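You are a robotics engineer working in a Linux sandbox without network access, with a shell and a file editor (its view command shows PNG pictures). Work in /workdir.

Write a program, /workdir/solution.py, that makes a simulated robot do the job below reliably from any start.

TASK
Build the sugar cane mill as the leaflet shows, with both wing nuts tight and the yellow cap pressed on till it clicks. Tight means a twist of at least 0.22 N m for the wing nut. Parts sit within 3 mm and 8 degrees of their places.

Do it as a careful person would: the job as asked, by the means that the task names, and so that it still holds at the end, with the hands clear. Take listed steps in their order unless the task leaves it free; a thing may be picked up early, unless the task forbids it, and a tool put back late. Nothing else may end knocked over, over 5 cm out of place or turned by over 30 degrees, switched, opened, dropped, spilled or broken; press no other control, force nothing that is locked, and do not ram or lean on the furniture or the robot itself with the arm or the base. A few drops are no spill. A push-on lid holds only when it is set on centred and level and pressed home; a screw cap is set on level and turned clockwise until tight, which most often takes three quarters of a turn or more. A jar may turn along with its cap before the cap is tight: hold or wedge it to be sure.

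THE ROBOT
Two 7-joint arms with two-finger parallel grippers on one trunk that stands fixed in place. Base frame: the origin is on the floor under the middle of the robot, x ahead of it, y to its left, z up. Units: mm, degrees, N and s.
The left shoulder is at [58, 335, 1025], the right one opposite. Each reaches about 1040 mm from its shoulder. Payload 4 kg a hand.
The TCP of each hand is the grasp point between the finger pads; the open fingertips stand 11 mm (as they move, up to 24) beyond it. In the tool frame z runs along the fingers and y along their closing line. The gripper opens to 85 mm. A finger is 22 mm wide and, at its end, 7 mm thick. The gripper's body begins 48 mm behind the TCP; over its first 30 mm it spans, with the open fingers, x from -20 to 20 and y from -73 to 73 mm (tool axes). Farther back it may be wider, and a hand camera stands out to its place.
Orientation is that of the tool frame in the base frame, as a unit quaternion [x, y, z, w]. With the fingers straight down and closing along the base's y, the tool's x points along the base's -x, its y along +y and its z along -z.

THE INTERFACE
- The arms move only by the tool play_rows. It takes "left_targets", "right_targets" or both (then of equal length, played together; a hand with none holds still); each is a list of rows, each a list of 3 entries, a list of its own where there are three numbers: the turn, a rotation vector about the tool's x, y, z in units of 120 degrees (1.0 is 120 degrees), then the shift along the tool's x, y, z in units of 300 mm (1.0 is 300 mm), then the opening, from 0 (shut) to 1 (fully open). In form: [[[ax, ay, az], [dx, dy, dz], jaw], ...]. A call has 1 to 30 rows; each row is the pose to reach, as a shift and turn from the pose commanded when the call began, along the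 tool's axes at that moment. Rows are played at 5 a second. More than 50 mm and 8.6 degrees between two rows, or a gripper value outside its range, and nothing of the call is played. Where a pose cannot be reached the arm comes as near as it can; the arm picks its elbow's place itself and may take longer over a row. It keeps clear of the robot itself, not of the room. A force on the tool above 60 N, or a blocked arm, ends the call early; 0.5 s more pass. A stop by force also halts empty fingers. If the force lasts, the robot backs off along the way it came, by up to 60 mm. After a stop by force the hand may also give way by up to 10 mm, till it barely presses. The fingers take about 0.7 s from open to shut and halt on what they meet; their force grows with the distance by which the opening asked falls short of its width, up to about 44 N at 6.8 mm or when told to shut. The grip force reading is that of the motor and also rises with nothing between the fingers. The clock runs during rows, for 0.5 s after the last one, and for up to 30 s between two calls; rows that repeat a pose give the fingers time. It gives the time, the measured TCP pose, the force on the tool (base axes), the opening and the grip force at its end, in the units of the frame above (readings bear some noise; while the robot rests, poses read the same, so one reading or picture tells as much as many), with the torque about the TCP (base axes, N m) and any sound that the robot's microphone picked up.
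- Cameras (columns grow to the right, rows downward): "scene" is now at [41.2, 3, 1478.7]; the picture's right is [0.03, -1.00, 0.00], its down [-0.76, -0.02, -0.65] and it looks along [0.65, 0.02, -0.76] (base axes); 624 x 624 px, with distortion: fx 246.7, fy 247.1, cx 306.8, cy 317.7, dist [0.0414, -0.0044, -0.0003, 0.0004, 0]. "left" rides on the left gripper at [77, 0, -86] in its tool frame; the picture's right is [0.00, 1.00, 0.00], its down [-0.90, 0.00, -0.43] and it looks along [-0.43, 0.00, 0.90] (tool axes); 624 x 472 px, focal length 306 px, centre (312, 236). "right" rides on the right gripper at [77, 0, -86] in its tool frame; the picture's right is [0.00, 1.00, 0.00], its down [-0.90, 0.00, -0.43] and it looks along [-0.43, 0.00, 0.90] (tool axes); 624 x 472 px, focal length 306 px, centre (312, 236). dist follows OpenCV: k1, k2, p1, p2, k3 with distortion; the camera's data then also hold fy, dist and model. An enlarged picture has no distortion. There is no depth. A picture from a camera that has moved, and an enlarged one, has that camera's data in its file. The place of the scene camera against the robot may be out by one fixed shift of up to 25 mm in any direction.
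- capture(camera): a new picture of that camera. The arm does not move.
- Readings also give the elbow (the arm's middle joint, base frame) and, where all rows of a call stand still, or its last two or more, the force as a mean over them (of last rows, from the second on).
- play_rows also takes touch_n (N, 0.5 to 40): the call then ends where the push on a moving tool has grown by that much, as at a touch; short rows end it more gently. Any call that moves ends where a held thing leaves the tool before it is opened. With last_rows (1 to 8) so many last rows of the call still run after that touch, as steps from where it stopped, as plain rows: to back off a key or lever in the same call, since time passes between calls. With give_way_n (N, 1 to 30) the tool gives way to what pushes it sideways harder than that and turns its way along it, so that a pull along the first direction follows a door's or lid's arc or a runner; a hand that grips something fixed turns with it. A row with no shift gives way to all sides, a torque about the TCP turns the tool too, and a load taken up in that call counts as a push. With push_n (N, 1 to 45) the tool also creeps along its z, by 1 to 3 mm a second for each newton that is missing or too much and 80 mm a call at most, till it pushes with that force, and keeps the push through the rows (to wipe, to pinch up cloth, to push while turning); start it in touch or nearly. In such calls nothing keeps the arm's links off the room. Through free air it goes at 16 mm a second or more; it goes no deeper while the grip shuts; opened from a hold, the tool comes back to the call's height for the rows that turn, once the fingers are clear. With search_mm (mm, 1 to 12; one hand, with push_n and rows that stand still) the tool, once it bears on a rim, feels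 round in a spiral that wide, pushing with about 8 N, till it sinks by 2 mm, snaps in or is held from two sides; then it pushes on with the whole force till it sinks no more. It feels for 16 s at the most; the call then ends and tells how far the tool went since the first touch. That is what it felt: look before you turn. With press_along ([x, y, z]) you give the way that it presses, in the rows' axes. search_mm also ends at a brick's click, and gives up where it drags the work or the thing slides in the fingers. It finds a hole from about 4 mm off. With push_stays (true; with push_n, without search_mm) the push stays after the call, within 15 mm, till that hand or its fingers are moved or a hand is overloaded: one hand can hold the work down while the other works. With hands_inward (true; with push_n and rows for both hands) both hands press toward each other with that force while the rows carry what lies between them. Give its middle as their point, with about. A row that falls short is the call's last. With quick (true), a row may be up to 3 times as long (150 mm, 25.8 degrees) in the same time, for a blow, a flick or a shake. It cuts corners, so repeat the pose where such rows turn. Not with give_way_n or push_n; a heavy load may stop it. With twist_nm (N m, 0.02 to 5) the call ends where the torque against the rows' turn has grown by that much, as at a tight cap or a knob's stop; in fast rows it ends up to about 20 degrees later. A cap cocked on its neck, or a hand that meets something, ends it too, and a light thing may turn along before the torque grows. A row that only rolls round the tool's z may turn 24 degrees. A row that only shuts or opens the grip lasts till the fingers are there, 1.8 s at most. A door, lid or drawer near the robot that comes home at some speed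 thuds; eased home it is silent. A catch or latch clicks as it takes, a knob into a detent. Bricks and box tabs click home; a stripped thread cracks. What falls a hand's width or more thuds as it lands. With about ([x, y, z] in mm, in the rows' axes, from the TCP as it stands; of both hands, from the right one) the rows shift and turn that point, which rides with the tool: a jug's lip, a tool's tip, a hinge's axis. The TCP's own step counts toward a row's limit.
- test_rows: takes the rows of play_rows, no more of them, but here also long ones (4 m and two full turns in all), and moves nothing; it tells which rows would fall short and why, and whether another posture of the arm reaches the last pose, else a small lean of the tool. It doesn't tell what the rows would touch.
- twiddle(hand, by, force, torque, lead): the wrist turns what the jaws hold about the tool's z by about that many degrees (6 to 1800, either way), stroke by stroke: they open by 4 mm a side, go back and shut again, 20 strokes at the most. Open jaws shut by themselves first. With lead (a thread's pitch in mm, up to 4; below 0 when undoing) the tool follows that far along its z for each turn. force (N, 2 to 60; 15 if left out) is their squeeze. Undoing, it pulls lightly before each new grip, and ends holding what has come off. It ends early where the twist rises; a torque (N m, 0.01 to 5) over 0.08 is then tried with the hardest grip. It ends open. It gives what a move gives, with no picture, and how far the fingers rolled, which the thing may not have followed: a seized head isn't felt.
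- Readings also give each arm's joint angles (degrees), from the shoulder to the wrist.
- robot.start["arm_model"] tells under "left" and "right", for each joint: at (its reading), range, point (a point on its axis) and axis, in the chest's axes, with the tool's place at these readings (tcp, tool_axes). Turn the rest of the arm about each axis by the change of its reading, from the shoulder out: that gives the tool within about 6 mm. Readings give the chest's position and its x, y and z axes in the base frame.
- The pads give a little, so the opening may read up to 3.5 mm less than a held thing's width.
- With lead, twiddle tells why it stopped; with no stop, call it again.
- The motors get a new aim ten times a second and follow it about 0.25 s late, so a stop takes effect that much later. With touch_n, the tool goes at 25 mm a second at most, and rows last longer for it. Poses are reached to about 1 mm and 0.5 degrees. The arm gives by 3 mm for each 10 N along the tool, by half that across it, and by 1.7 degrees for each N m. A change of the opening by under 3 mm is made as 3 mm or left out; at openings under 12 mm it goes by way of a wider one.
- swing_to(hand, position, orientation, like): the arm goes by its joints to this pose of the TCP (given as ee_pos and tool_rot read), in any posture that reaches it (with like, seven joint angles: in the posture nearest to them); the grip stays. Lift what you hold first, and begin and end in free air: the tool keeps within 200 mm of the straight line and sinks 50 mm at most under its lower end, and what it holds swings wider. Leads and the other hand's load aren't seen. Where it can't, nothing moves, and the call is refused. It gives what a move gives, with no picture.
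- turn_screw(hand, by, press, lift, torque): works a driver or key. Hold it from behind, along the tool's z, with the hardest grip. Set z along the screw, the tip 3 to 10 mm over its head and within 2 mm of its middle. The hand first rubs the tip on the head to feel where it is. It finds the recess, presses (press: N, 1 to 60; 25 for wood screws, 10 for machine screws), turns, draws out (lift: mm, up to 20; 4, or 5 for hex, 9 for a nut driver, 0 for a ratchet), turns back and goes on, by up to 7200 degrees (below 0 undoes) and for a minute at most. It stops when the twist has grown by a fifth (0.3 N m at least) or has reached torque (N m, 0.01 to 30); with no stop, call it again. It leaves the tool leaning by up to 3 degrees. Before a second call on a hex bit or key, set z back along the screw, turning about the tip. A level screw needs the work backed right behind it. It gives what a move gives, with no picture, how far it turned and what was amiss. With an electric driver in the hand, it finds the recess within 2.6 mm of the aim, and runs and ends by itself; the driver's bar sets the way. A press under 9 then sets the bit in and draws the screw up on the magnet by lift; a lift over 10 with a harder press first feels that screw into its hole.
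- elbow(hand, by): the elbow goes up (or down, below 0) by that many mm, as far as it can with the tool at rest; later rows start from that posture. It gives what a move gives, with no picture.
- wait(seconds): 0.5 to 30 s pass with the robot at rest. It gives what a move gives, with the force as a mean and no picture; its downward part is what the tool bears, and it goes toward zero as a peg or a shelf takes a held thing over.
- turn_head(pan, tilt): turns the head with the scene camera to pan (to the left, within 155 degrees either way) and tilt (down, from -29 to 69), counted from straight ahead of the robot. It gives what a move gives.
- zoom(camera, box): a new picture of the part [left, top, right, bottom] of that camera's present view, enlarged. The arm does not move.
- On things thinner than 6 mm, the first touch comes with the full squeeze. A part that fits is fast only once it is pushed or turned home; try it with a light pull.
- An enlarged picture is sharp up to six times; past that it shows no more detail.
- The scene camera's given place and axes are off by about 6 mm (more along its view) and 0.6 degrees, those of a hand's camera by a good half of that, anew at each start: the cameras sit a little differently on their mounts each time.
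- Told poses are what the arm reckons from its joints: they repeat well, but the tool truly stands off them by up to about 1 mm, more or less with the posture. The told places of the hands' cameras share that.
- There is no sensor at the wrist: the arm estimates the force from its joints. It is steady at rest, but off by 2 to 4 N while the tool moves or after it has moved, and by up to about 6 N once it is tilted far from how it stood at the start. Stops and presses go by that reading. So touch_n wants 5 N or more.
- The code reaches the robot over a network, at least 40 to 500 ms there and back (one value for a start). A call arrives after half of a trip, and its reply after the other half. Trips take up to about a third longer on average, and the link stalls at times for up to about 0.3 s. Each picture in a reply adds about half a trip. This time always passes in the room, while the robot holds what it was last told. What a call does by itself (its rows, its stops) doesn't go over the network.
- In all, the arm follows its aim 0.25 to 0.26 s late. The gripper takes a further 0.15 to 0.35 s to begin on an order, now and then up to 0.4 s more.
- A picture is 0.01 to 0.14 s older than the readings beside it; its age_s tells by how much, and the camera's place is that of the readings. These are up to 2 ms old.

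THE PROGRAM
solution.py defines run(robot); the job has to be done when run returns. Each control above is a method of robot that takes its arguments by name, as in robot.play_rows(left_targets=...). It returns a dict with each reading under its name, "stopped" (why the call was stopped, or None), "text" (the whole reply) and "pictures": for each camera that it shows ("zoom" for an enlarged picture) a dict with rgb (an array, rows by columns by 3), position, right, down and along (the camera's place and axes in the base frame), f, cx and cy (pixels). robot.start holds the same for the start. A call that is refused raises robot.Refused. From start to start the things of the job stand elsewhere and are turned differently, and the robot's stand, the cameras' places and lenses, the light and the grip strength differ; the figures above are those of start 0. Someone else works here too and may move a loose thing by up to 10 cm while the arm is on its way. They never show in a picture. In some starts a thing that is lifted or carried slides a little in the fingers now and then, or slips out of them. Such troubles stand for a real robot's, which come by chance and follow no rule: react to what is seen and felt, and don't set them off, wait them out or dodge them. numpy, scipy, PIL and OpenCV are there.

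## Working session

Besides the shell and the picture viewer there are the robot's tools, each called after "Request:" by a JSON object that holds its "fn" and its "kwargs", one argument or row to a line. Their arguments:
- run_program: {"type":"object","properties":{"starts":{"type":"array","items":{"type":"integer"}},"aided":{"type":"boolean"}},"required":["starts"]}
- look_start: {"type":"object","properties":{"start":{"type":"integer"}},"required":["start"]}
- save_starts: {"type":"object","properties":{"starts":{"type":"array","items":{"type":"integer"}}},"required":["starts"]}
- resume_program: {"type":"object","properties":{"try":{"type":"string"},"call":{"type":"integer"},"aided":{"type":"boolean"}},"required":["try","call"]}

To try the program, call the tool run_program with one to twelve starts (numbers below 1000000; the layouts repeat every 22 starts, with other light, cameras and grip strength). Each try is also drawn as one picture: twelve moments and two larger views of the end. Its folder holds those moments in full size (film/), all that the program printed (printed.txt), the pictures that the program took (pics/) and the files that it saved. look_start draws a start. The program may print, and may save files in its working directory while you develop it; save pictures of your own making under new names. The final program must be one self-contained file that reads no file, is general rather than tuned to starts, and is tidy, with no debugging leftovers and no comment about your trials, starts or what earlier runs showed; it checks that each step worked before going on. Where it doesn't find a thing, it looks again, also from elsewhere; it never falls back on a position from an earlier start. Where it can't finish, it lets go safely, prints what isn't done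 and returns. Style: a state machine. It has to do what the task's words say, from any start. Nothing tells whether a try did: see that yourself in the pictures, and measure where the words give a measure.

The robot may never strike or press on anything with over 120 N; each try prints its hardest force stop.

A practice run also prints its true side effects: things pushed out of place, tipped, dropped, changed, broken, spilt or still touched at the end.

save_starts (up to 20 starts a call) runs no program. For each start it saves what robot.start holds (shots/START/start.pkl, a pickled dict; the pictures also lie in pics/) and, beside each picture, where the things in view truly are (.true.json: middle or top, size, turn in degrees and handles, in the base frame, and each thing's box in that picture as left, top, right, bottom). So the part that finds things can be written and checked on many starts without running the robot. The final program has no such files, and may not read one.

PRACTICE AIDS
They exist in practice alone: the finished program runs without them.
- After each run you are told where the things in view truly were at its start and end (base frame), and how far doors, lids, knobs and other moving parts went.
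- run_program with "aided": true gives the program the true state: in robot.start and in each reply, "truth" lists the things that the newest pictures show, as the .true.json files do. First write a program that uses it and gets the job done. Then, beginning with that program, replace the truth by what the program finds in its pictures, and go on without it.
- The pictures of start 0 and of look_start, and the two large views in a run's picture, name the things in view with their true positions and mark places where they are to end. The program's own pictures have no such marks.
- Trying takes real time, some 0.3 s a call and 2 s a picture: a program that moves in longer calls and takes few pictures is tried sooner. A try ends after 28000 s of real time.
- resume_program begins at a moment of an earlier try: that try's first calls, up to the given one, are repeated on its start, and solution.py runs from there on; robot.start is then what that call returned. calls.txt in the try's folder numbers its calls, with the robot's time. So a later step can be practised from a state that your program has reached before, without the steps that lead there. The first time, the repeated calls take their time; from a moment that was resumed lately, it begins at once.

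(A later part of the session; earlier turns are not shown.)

```bash
cd /workdir && cat src/h_scout.py src/i_load.py
```

```text
# ------------------------------------------------------------------ finding things

class Scout:
    """Moves the arms through free air, and looks for the mill and its parts."""

    def __init__(self, robot):
        self.readings = dict(robot.start)
        self.arms = [Arm(robot, side, self.readings) for side in ("left", "right")]
        self.head = Head(self.arms, self.readings)
        self.bench, self.homes = None, {}

    def make_room(self, arm):
        for other in self.arms:
            if other is not arm and not other.parked:
                self.park(other)

    def park(self, arm):
        self.travel(arm, self.homes[arm])
        arm.parked = True

    def travel(self, arm, goal, opening=None):
        """Takes an empty hand up, across and down."""
        skin = hand_skin(round(max(arm.opening, opening or 0)))
        for roaming in (105, 30, 0):
            if stops := route(arm, self.bench.relief(roaming=roaming), skin, arm.pose, goal):
                arm.run(eased(arm.pose, stops[0], 36))
                arm.run(paced(stops, 40) + eased(stops[-1], goal, 36), opening)
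                return arm.raise_elbow()
        raise Trouble(f"the {arm.side} arm has no free way")

    def overlook(self, target, distance, slant=0, side=0, arms=None):
        """Takes a hand to where its camera sees a spot from `slant` degrees off the vertical and `side` degrees round."""
        relief, choices = self.bench.relief(roaming=30), []
        for arm, heading, tilt, farther in itertools.product(arms or self.arms, range(-90, 91, 30), range(-10, 61, 10), (0, 40, 90, 150)):
            tool = hand_pose((0, 0, 0), yaw_of(self.bench.mill) + heading, tilt)
            camera = tool @ CAMERA_MOUNT
            sight = camera[:3, :3] @ unit(np.array([0, -0.27, 1]))
            tool = pose(target - (distance + farther) * sight - camera[:3, 3]) @ tool
            cost = ((np.degrees(np.arccos(-sight[2])) - slant) / 15) ** 2 + ((heading - side) / 40) ** 2
            cost += arm.strain(tool) + 0.5 * arm.parked + farther / 60
            if np.isfinite(cost) and relief.rise(tool, hand_skin(85)) < -15:
                choices.append((cost, arm, tool))
        for _, arm, tool in sorted(choices, key=lambda choice: choice[0])[:6]:
            if route(arm, relief, hand_skin(85), arm.pose, tool):
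                with contextlib.suppress(Trouble):
                    self.make_room(arm)
                    self.travel(arm, tool, FULL_OPENING)
                    return arm
        return None

    def view_of(self, *where, **how):
        arm = self.overlook(*where, **how)
        return arm and arm.look()

    def sweeping(self, target, distance):
        """Takes one hand to straight above a spot, then to either side of that; gives the arm at each stop."""
        if arm := self.overlook(target, distance):
            yield arm
            above, relief = arm.pose, self.bench.relief(roaming=30)
            base = 0.4 * np.linalg.norm(apply(above, CAMERA_MOUNT[:3, 3]) - target)
            for way in (above[:3, 1], -above[:3, 1]):
                for tool in (pose(share * base * way + rise * UP) @ above for share in (1, 0.6) for rise in (0, 40, 90)):
                    if np.isfinite(arm.strain(tool)) and relief.rise(tool, hand_skin(85)) < -15:
                        with contextlib.suppress(Trouble):
                            self.travel(arm, tool)
                            yield arm
                        break

    def pose_on(self, point, opening, ways):
        """The arm and tool pose for fingertips on a point, and the first of these level `ways` that they can go from there."""
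        relief, skin, choices = self.bench.relief(), hand_skin(opening), []
        asides = [0 * UP, *at_height(circle(5, 4 * any(map(np.any, ways))), 0)]
        for heading, tilt, roll in itertools.product(ALL_ROUND, (0, 5, 10, 20, 30, 45, -15, -30), (0, 20, -20)):
            tool = hand_pose((0, 0, 0), heading, tilt, roll)
            tips = apply(tool, skin)
            tool = pose(point - np.average(tips, 0, np.exp(3 * (tips[:, 2].min() - tips[:, 2])))) @ tool
            for aside in itertools.islice((aside for aside in asides if relief.rise(pose(aside) @ tool, skin, 3) < 4), 1):
                cost = (tilt / 5) ** 2 + (roll / 3) ** 2 + aside @ aside
                choices += [(cost + arm.strain(tool) + arm.strain(shift(z=HOVER) @ tool) + arm.parked
                             + apart(arm.pose, tool)[1] / 90, arm, pose(aside) @ tool) for arm in self.arms]
        choices = sorted((choice for choice in choices if np.isfinite(choice[0])), key=lambda choice: choice[0])
        for way, (_, arm, tool) in itertools.product(ways, choices[:40]):
            tools = (pose(share * way) @ tool for share in np.linspace(1, 0, 12))
            if all(relief.rise(there, skin, 3) < 4 and np.isfinite(arm.strain(there)) for there in tools):
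                return arm, tool, way
        raise Trouble("no hand reaches the spot that is to be touched")

    def poke(self, point, opening=0, ways=(0 * UP,)):
        """Sets a hand's fingertips lightly on a point, from above.  Gives what `pose_on` chose."""
        arm, tool, way = self.pose_on(point, opening, ways)
        self.make_room(arm)
        self.travel(arm, shift(z=12) @ tool, opening)
        if not arm.feel(shift(z=-12) @ tool, 8.0):
            raise Trouble("the fingertips met nothing")
        return arm, tool, way

    def spot_base(self):
        """The rough pose of the green base in the scene camera's picture."""
        for pan, tilt in ((None, None), (0, 50), (40, 45), (-40, 45), (80, 45), (-80, 45)):
            if pan is not None:
                self.head.face(pan, tilt)
            view = self.head.frame
            ground = view.ground(view.pixels, USUAL_DECK - DECK)
            near = np.abs(np.hypot(ground[..., 0], ground[..., 1]) - 700) < 300
            maps = {colour: values * near for colour, values in colour_maps(view, near & (ground[..., 0] > 100)).items()}
            guesses = [guess for pixel, _ in blobs(view, maps["green"], USUAL_DECK, 4000)[:4]
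                       for guess in match(view, maps, BASE, np.eye(4), pixel, USUAL_DECK, 90)]
            score, place = max(guesses, key=lambda guess: guess[0], default=(0.0, None))
            if score > 0.45:
                facing = abs(wrap(yaw_of(place) - bearing(place[:3, 3]))) < 90
                return place if facing else slide(view, maps, BASE, spun(BASE, place, 180), 30)[1]
        raise Trouble("the mill's base is not in sight")

    def fit_base(self, view, reach, spread):
        maps = self.bench.maps(view, [])
        guesses = [slide(view, maps, BASE, spun(BASE, self.bench.mill, angle), reach) for angle in range(-8, 9, 2)]
        guesses.sort(key=lambda guess: -guess[0])
        return max((locate([view], BASE.shape, place, spread) for _, place in guesses[:3]), key=lambda fit: fit.score)

    def home_for(self, arm):
        """A tool pose that is out of the way of the other arm and of the scene camera."""
        relief, wanted = self.bench.relief(roaming=30), 45 * arm.sign + yaw_of(self.bench.mill)
        for off in sorted(range(-90, 91, 10), key=abs):
            tool = hand_pose(arm.shoulder + apply(turn("z", wanted + off), [400, 0, -20]), wanted + off)
            if all(relief.rise(shift(*xy) @ tool, hand_skin(85)) < -30 for xy in circle(45, 8)):
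                return tool
        raise Trouble(f"the {arm.side} arm has no room to stand by")

    def stand_by(self):
        """Swings the arms home, and finds how their cameras sit."""
        for arm in self.arms:
            self.homes[arm] = self.home_for(arm)
            arm.swing(self.homes[arm])
            arm.calibrate()
            arm.parked = True

    def halves(self):
        return [self.head.look(apply(self.bench.mill, corners(-200, 300, y - 295, y + 295, -DECK, -DECK))) for y in (-295, 295)]

    def measure_base(self):
        """Looks at the base with each hand: the first one finds its pose, the second how much higher it sees things."""
        bench, first = self.bench, None
        for arm in sorted(self.arms, key=lambda arm: np.linalg.norm(arm.shoulder - bench.mill[:3, 3])):
            for side in (0, 40, -40):
                view = self.view_of(bench.mill[:3, 3], 340, side=side, arms=[arm])
                if view and (fit := self.fit_base(view, 10 if first else 55, [8, 8, 5, 0.3, 0.3, 2])).score > 0.6:
                    if first:
                        arm.correct(fit.pose[2, 3] - bench.mill[2, 3])
                    else:
                        first, bench.mill = view, pose(fit.pose[:3, 3]) @ turn("z", yaw_of(fit.pose))
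                    break
        if not first:
            raise Trouble("the hands' cameras do not show the base clearly")
        return first

    def survey(self):
        """Finds the base, the leaflet and the parts, and the scene camera's true place."""
        bench = self.bench = Bench(self.spot_base())
        behind = Shape(1.0)
        behind.block(corners(150, 480, -420, 420, 0, 240))
        bench.fixtures = [(behind, bench.mill)]
        self.stand_by()
        self.head.face(bearing(bench.mill[:3, 3]), 50)
        far = self.head.look(apply(bench.mill, corners(-130, 130, -200, 200, -DECK, 100)))
        rough = self.fit_base(far, 40, [8, 8, 8, 0.6, 0.6, 2])
        if rough.score < 0.5:
            raise Trouble("the scene camera does not show the base clearly")
        bench.mill = pose([*rough.pose[:2, 3], USUAL_DECK]) @ turn("z", yaw_of(rough.pose))
        back = self.head.look(apply(bench.mill, corners(170, 400, -380, 380, -DECK, 230)))
        views = self.halves()
        near = self.measure_base()
        seen = locate([far], BASE.shape, pose(rough.pose[:3, 3], bench.mill[:3, :3]), [10, 10, 10, 0.5, 0.5, 0.5]).pose
        self.head.mount = inv(far.told) @ bench.mill @ inv(seen) @ far.told
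        for view in views + [back]:
            view.pose = view.told @ self.head.mount
        fits = [locate([back], LEAFLET.shape, bench.mill @ shift(x, y, -DECK), [45, 45, 1, 0.2, 0.2, 20])
                for x in (205, 265) for y in range(-240, 241, 80)]
        leaflet = max(fits, key=lambda fit: fit.score)
        if leaflet.score > 0.65:
            bench.fixtures = [(LEAFLET.shape, leaflet.pose)]
        for view in views + [near]:
            bench.scan(view)
        bench.lost.clear()

    def examine(self, thing):
        """Looks closely, from three places, at a thing that has fallen.  Gives what it turns out to be; None if unclear."""
        bench, radius, views = self.bench, thing.kind.radius, []
        for arm in self.sweeping(thing.middle, 140 + 1.5 * radius):
            if not views:
                bench.review(arm.look())
            views.append(arm.look(thing.middle + at_height(circle(radius + 65, 8), 0)))
        bench.forget(thing)
        if found := views and bench.trace(views, bench.alike(thing.kind), thing):
            bench.lost.remove(thing)
            found.doubtful = False
        return found or None

    def take_in(self, views, kinds):
        """Looks for missing things in the newest picture, and for those of these kinds in the last three together."""
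        self.bench.scan(views[-1])
        for kind in set(kinds) & set(self.bench.missing()) if len(views) > 1 else ():
            self.bench.trace(views[-3:], [kind])

    def look_for(self, lost):
        """Looks round the place where a thing was last seen."""
        bench, views = self.bench, []
        for arm in self.sweeping(np.r_[lost.middle[:2], bench.level + DECK], 280):
            views.append(arm.look())
            self.take_in(views, [lost.kind])
            if lost.kind not in bench.missing():
                return
        if views:
            bench.sweep(views, lost)

    def tour(self):
        """Pictures of the whole bench, one after the other: from the head, then from all over."""
        self.make_room(None)
        yield from self.halves()
        spots = ((0, 0), (120, 0), (100, 300), (0, 400), (-130, 150), (-130, -150), (0, -400), (100, -300))
        for slant, side in ((10, 0), (35, 0), (30, 70), (30, -70)):
            yield from filter(None, (self.view_of(apply(self.bench.mill, [*spot, -DECK]), 380, slant, side) for spot in spots))

    def search(self, kinds):
        """Looks all round until none of these kinds is missing any more."""
        views, tour = [], self.tour()
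        while set(kinds) & set(self.bench.missing()) and (view := next(tour, None)):
            views = views[-2:] + [view]
            self.take_in(views, kinds)


# ------------------------------------------------------------------ a part in a hand

class Misheld(Trouble):
    """The part cannot be mounted as it sits in the fingers."""


class Load:
    """A part on its way.  `held` is its pose in the tool's frame, and `target` the pose that it is to get;
    `berth` is the tool's planned pose for that, and `socket` the seat's pose as the hand's camera sees it."""

    def __init__(self, bench, plan):
        self.bench, self.arm, self.thing, self.kind = bench, plan.arm, plan.thing, plan.thing.kind
        self.grip, self.origin, self.gripped, self.clarity = plan.pick.grip, plan.thing.pose, True, 0.72
        self.fallen = bench.astray(self.thing)
        self.held = plan.held if plan.pick.roll else inv(self.arm.measured) @ self.origin
        self.seat = self.socket = self.berth = self.target = self.opening = None

    def bind(self, target, berth, seat, opening):
        """Sets where the part is to go, and how far the fingers open there."""
        self.target, self.berth, self.seat, self.opening = target, berth, seat, opening

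    @property
    def aim(self):
        """The tool's pose that puts the part on its target."""
        return self.target @ inv(self.held)

    @property
    def height(self):
        """How far the part is above its target."""
        return (self.arm.measured @ self.held)[2, 3] - self.target[2, 3]

    @property
    def skin(self):
        return np.r_[hand_skin(round(self.grip.width)), apply(self.held, self.kind.skin)]

    def between_pads(self, tool):
        """A level frame at the middle of the grip, with y across the pads."""
        return pose(apply(tool, (fingertip(self.grip.width) - self.grip.depth) * UP)) @ turn("z", bearing(tool[:3, 1]) - 90)

    # Moves.

    def carry_to(self, tool, margin=18):
        """Takes the part to above that tool pose, that far clear of everything, and no higher than it must."""
        arm = self.arm
        stops = min(routes(arm, self.bench.relief(self.thing), self.skin, arm.pose, tool, margin),
                    key=lambda stops: effort(arm, stops), default=None)
        if not stops:
            raise Trouble(f"the {self.kind.name} has no free way")
        arm.run(eased(arm.pose, stops[0], 27) + paced(stops, 14 + margin))
        arm.raise_elbow()

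    def go_to(self, height):
        self.arm.glide(shift(z=height) @ self.aim, step=24)

    def lower(self, height, force=9.0):
        """Lowers the part to that height, or until it meets something; tells the height reached."""
        self.arm.feel(shift(z=height) @ self.aim, force)
        return self.height

    def turn(self, angles, rises, **options):
        """Turns the part about its target's axis by these angles, one a row; tells whether that was stopped."""
        arm, axis, start = self.arm, self.target[:3, 3], self.arm.pose
        rows = [shift(z=rise) @ swivel(start, axis, angle) for angle, rise in zip(angles, rises)]
        stopped = arm.play(rows, **options)["stopped"]
        self.thing.pose = arm.pose @ self.held
        return bool(stopped)

    def let_go(self, opening=None):
        self.gripped = False
        self.arm.jaws(opening or self.opening)

    # Measuring.  A picture tells depth badly, so heights that are known are not left to the fit.

    def measure(self, resting=False):
        """Finds how the part sits in the fingers.  Once it is lifted it may sink in them, and a long one may swing."""
        arm, kind, others = self.arm, self.kind, self.bench.bodies(self.thing)
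        points = apply(arm.pose @ self.held, kind.hull.points)
        view, best = arm.look(np.r_[points + 8, points - 8]), Fit(None, 0.0, 0)
        sway = 4.0 * (kind.radius > 45 or self.fallen)
        usual = [3, 2, 2 * self.fallen, sway, sway, 5] if resting else [0, 0.5, 9, sway, 2 * sway, 3]
        for spread in (usual, [5, 1, 5, 3, 4, 6], [14, 2, 14, 9, 35, 15]):
            fit = locate([view], kind.shape, view.tool @ self.held, spread, self.between_pads(view.tool), others)
            best = fit if fit.score > best.score + 0.08 else best
            if best.score > self.clarity:
                break
        if best.score < 0.55:
            raise Misheld(f"the {kind.name} is not clearly seen in the fingers")
        spin = 0
        if kind is GEAR:
            spin = max((0, 30, -30), key=lambda spin: refine([view], kind.shape, best.pose @ turn("z", spin),
                                                             np.full(6, 0.5), None, others).score)
        self.held = inv(view.tool) @ best.pose @ turn("z", spin)
        self.clarity = np.clip(best.score - 0.06, 0.66, 0.8)
        self.thing.pose = arm.pose @ self.held

    def stand_off(self):
        """A tool pose beside the seat from which the camera looks past the part at the seat."""
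        arm, seat, skin = self.arm, self.seat, self.skin
        site, relief = self.bench.site(seat), self.bench.relief(self.thing)
        above = shift(z=seat.entry + 16) @ self.aim
        local = site.edges_from(apply(inv(self.bench.mill @ seat.pose) @ above, CAMERA_MOUNT[:3, 3]))[0]
        points = apply(self.bench.mill @ seat.pose, local)
        weights = 1 / (1 + (np.hypot(local[:, 0], local[:, 1]) / (0.5 * seat.span)) ** 2)

        def worth(tool):
            arm.frame.pose = tool @ CAMERA_MOUNT
            hand = [(finger_shape(round(arm.opening)), tool), (PALM, tool), (self.kind.shape, tool @ self.held)]
            seen = arm.frame.shows(arm.frame.project(points)) & arm.frame.unhidden(points, hand)
            return (np.average(seen, weights=weights) - 0.02 * arm.strain(tool) - 0.002 * apart(tool, above)[0]
                    - 0.004 * max(relief.rise(tool, skin) + 16, 0))

        return max([above] + [shift(*xy) @ above for radius in (30, 50, 80) for xy in circle(radius, 8)], key=worth)

    def measure_seat(self):
        """Finds the seat as this hand's camera sees it; on a shaft, it is turned as the shaft's square is."""
        bench, seat = self.bench, self.seat
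        site, place = bench.site(seat), bench.mill @ seat.pose
        view = self.arm.look(apply(place, np.r_[site.points, corners(-25, 25, -25, 25, -10, seat.entry + 5)]))
        square = yaw_of(inv(place) @ bench.part_at(seat.y, *ROLLERS).pose) if seat.keyed else 0
        swing = 45 if seat.keyed else 10 if seat.kind is CAP else 0.6 if seat.kind is BEAM else 0 if seat.step else 3
        reach = 4.5 if seat.step else 9
        others = [thing.body for thing in bench.loose() if seat.step or thing.kind is not HOLDER]
        fit = locate([view], site, place, [reach, reach, 0, 0, 0, swing], None, others)
        self.socket = (fit.pose if fit.score > 0.48 and fit.count > 40 else place) @ turn("z", square)

    def measure_middle_gear(self):
        middle = self.bench.part_at(0, GEAR)
        view = self.arm.look(apply(middle.pose, 1.3 * GEAR.hull.points))
        fit = locate([view], GEAR.shape, middle.pose, [4, 4, 0, 0, 0, 15], None, self.bench.bodies(middle))
        if fit.score > 0.55:
            middle.pose = middle.pose @ turn("z", yaw_of(inv(middle.pose) @ fit.pose))

    def take_aim(self, offset=(0, 0)):
        """Sets the target in the socket, or that far off along and across the pads, turned so that the hand can follow."""
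        arm, seat, relief = self.arm, self.seat, self.bench.relief(self.thing)
        period = 90 if seat.keyed else seat.period
        as_held = yaw_of(inv(self.socket) @ self.berth @ self.held)
        aside = pose(self.between_pads(self.berth)[:3, :2] @ offset)
        for spin in [round(as_held / period) * period] * (period >= 90) + [as_held] * (period < 90 or seat.kind in ROLLERS):
            self.target = aside @ self.socket @ turn("z", spin)
            if (np.isfinite(arm.strain(self.aim) + arm.strain(shift(z=seat.entry + 8) @ self.aim))
                    and relief.rise(self.aim, hand_skin(self.opening), 1) < 2.0):
                return
        raise Misheld(f"the {seat.kind.name} has shifted too far in the fingers")

    def observe(self, place, spin):
        """Fits the released part near that place, whose turn is known within `spin` degrees."""
        points, others = apply(place, self.kind.hull.points), self.bench.bodies(self.thing)
        view, best = self.arm.look(np.r_[points + 12, points - 12]), Fit(place, 0.0, 0)
        for spread in ([3, 3, 0, 0, 0, spin], [3, 3, 9, 4, 4, spin]):
            fit = locate([view], self.kind.shape, place, spread, None, others)
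            best = fit if fit.score > best.score + 0.07 else best
        return best
```

```bash
cd /workdir && cat src/f_bench.py
```

```text
# ------------------------------------------------------------------ what stands on the bench

ROLLERS = (LONG_ROLLER, SHORT_ROLLER)
PARTS = (BUSH, LONG_ROLLER, SHORT_ROLLER, GUIDE, BEAM, NUT, GEAR, CRANK, CAP)


class Thing:
    """A thing at its last seen pose; `seat` is its place in the mill once it is mounted.
    It is `doubtful` when it may have tumbled, until it has been looked at from several sides."""

    def __init__(self, kind, place):
        self.kind, self.pose, self.seat, self.doubtful = kind, place, None, True

    @property
    def middle(self):
        return apply(self.pose, self.kind.middle)

    @property
    def points(self):
        return apply(self.pose, self.kind.hull.points)

    @property
    def top(self):
        """The spot on it that fingertips meet when they come down over its middle."""
        centre, skin = apply(self.pose, self.kind.centre), apply(self.pose, self.kind.skin)
        return np.r_[centre[:2], skin[np.hypot(*(skin - centre)[:, :2].T) < 11, 2].max()]

    @property
    def body(self):
        return self.kind.shape, self.pose


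class Bench:
    """The mill's base, the leaflet, the things that have been found so far, and those that have gone since."""

    def __init__(self, mill):
        self.mill, self.fixtures, self.things, self.lost = mill, [], [], []

    @property
    def level(self):
        return self.mill[2, 3] - DECK

    def loose(self, kind=None):
        return [thing for thing in self.things if thing.seat is None and kind in (None, thing.kind)]

    def missing(self):
        return [kind for kind in PARTS + (HOLDER,) if sum(thing.kind is kind for thing in self.things) < kind.count]

    def alike(self, kind):
        """The kinds that a loose thing of this colour may be."""
        return [other for other in PARTS if other.colour == kind.colour
                and sum(thing.kind is other for thing in self.mounted()) < other.count]

    def forget(self, thing):
        self.things.remove(thing)
        self.lost.append(thing)

    def astray(self, thing):
        """Whether a thing has fallen over, or onto something."""
        return lean_of(thing.pose) > 4 or thing.pose[2, 3] > self.level + 10

    def bodies(self, *without):
        return [(BASE.shape, self.mill)] + self.fixtures + [thing.body for thing in self.things if thing not in without]

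    def mounted(self):
        return [thing for thing in self.things if thing.seat]

    def part_at(self, y, *kinds):
        return next(thing for thing in self.mounted() if thing.kind in kinds and thing.seat.y == y)

    def site(self, seat):
        """What stands round a seat, as one shape in the seat's frame."""
        shape, back = Shape(1.0), inv(self.mill @ seat.pose)
        parts = [(BASE.shape, self.mill)] + [thing.body for thing in self.mounted()]
        for part, place in parts if seat.step else [holder.body for holder in self.loose(HOLDER)]:
            shape.include(part, back @ place, seat.span)
        return shape

    def holds(self, points, margin=0.0):
        local = apply(inv(self.mill), points)[..., :2]
        return np.all((local > BENCH.min(0) + margin) & (local < BENCH.max(0) - margin), -1)

    def maps(self, view, bodies, on_top=False):
        """The colour maps of the bench, without these bodies; `on_top` keeps what lies on them and is of another colour."""
        margin = 2.5 * view.scale(view.ground(view.size / 2, self.level))
        covered, table = cover(view, bodies + view.blockers, margin), self.holds(view.ground(view.pixels, self.level))
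        maps = colour_maps(view, table & ~covered)
        unseen = ~(table | self.holds(view.ground(view.pixels, self.level + 40)))
        unseen |= cover(view, view.blockers + self.fixtures * on_top, margin)
        hidden = {colour: cover(view, bodies, margin, [colour]) if on_top else covered.copy() for colour in COLOURS}
        hidden["pale"] |= ~cover(view, bodies, -margin, ["green", "wood"]) | cover(view, bodies, margin, [None])
        if on_top:
            hidden["wood"] &= ~cover(view, [holder.body for holder in self.loose(HOLDER)], margin) | (maps["dark"] < 0.5)
        return {colour: np.where(unseen | hidden[colour], np.float32(UNSEEN), maps[colour]) for colour in COLOURS}

    def share_seen(self, view, thing):
        points = apply(thing.pose, thing.kind.skin[::1 + len(thing.kind.skin) // 80])
        return np.mean(view.shows(view.project(points)) & view.unhidden(points, self.bodies(thing)))

    def relief(self, *without, roaming=0):
        """The relief without these things; `roaming` allows for loose ones having strayed that far, and for missing ones."""
        solids = [apply(place, solid.points) for shape, place in self.bodies(*without) for solid in shape.solids]
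        for thing in self.loose() if roaming else ():
            if thing not in without:
                solids.append(np.vstack([thing.points + step for step in at_height(circle(roaming, 8), 0)]))
        for kind in self.missing() if roaming else ():
            solids.append(apply(self.mill, at_height(BENCH, kind.height - DECK)))
        return Relief(self.mill, solids)

    def fit(self, view, kind, place, others, reach):
        """Fits a thing that keeps resting as it does."""
        swing = 2 + 60 * reach / kind.radius
        if kind.outline != kind.period and not kind.outline and place[2, 2] > 0.99:
            swing = kind.period / 2
        return locate([view], kind.shape, place, [reach, reach, 0.0, 0.0, 0.0, swing], pose(apply(place, kind.middle)), others)

    def identify(self, view, maps, pixel, kinds, others, best=60.0):
        """Which of these kinds, in which pose, makes the patch of colour at this pixel; None if none beats `best`."""
        guesses = [(score + 0.1 * (rest[2, 2] > 0.99), kind, place) for kind in kinds for rest in kind.rests
                   for score, place in match(view, maps, kind, rest, pixel, self.level, 0.6 * kind.radius)]
        guesses.sort(key=lambda guess: -guess[0])
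        found = None
        for score, kind, place in guesses[:6]:
            if score > max(0.4, guesses[0][0] - 0.25) and self.holds(apply(place, kind.middle)):
                fit = self.fit(view, kind, place, others, 3.0)
                evidence = fit.evidence * (1.25 if place[2, 2] > 0.99 else 1.0)
                if fit.score > 0.66 and evidence > best:
                    best, found = evidence, Thing(kind, fit.pose)
        return found

    def confirm(self, view, maps, thing):
        """Whether a thing is still where it was; its pose is brought up to date."""
        colour, place = slide(view, maps, thing.kind, thing.pose, 10)
        guesses = [(place, 3)] * bool(colour > 0.6) + [(thing.pose, 8)]
        best = Fit(None, 0.0, 0)
        for place, reach in guesses:
            if best.score < 0.72:
                best = max(best, self.fit(view, thing.kind, place, self.bodies(thing), reach), key=lambda fit: fit.score)
        clear = best.score > (0.55 if colour > 0.6 else 0.62)
        if clear:
            thing.pose = best.pose
        return clear or colour > 0.7

    def review(self, view):
        """Checks the things that stand in view, and forgets those that have gone."""
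        maps = self.maps(view, self.bodies(*self.loose()))
        for thing in self.loose():
            if not self.astray(thing) and self.share_seen(view, thing) > 0.6 and not self.confirm(view, maps, thing):
                self.forget(thing)

    def scan(self, view):
        """Looks for the missing things on the bench's top, and for the guide in the holder."""
        self.review(view)
        for colour in COLOURS:
            tried = []
            while kinds := [kind for kind in self.missing() if kind.colour == colour]:
                maps = self.maps(view, self.bodies())
                least = min(kind.patch for kind in kinds)
                for pixel, _ in blobs(view, maps[colour], self.level + 15, least)[:8]:
                    if all(np.linalg.norm(pixel - other) > 6 for other in tried):
                        tried.append(pixel)
                        if thing := self.identify(view, maps, pixel, kinds, self.bodies()):
                            self.things.append(thing)
                            break
                else:
                    break
        for holder in self.loose(HOLDER) if GUIDE in self.missing() else ():
            fit = self.fit(view, GUIDE, holder.pose @ HOLDER_SLOT, self.bodies(), 3.0)
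            if fit.score > 0.62 and fit.evidence > 40:
                self.things.append(Thing(GUIDE, fit.pose))

    def inspect(self, view, thing):
        """Takes a close look at what a thing is and how it lies.  Gives it, or what it turned out to be; None if unclear."""
        others = self.bodies(thing)
        fit = self.fit(view, thing.kind, thing.pose, others, 2.0)
        best = max(fit.evidence * (1.3 if thing.pose[2, 2] > 0.99 else 1.05), 60.0)
        other = self.identify(view, self.maps(view, others), view.project(thing.middle), self.alike(thing.kind), others, best)
        if other:
            self.things[self.things.index(thing)] = other
            return other
        thing.pose = fit.pose
        return thing if fit.score > 0.55 else None

    def spots(self, views, maps, kind):
        """Where patches of a kind's colour in two views meet: the point and those views' numbers, the largest patches first."""
        patches = [(k, pixel, area) for k, view in enumerate(views)
                   for pixel, area in blobs(view, maps[k][kind.colour], self.level + DECK, 0.6 * kind.patch)[:5]]
        pairs = [(min(a[2], b[2]) * np.linalg.norm(views[a[0]].eye - views[b[0]].eye), a, b)
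                 for a, b in itertools.combinations(patches, 2) if a[0] != b[0]]
        found = []
        for _, (i, first, _), (j, second, _) in sorted(pairs, key=lambda pair: -pair[0]):
            point, miss = crossing([views[i], views[j]], [first, second])
            if (miss < 2 + 0.15 * kind.radius and -10 < point[2] - self.level < 220 and self.holds(point)
                    and all(np.linalg.norm(point - other) > 0.6 * kind.radius for other, _ in found)):
                found.append((point, (i, j)))
        return found[:3]

    def admit(self, fits):
        """Takes the best of these (kind, fit) pairs as a thing, if it is good enough and does not lie under the bench's top."""
        for kind, fit in sorted(fits, key=lambda entry: -entry[1].evidence):
            thing = Thing(kind, fit.pose)
            height = thing.points[:, 2].min() - self.level
            if fit.score > 0.6 and fit.evidence > 80 and height > -5:
                gap = min(height, height - DECK, key=abs)
                thing.pose = shift(z=-gap * (abs(gap) < 3 or height < 0)) @ fit.pose
                self.things.append(thing)
                return thing
        return None

    def trace(self, views, kinds, guess=None):
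        """Looks in several views for one thing of these kinds, all of one colour, wherever and however it has fallen."""
        others = self.bodies()
        maps = [self.maps(view, others, on_top=True) for view in views]
        fits = [(kind, fit_freely(views, kind, [guess.pose], others)) for kind in kinds] if guess else []
        for point, pair in self.spots(views, maps, min(kinds, key=lambda kind: kind.patch)):
            for kind in kinds if not guess or math.dist(point, apply(guess.pose, guess.kind.centre)) < 30 else ():
                guesses = outline_matches([views[k] for k in pair], [maps[k] for k in pair], kind, point)
                fits.append((kind, fit_freely(views, kind, guesses, others)))
        return self.admit(fits)

    def sweep(self, views, lost):
        """Looks by its edges alone for a thing that shows no colour of its own: under its last place, or flat on the bench near it."""
        kind, others = lost.kind, self.bodies()
        guesses = [shift(z=-drop) @ lost.pose for drop in np.arange(0, max(lost.middle[2] - self.level, 1), 10)]
        fits = [self.fit(views[0], kind, pose([*lost.middle[:2] + (x, y), self.level]) @ turn("z", angle) @ rest, others, 40)
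                for rest in (kind.rests if kind is GUIDE else ()) for angle in range(0, 360, 45)
                for x in (-80, 0, 80) for y in (-80, 0, 80)]
        guesses += [fit.pose for fit in sorted(fits, key=lambda fit: -fit.evidence)[:6]]
        return self.admit([(kind, fit_freely(views, kind, guesses, others, 8.0))])
```

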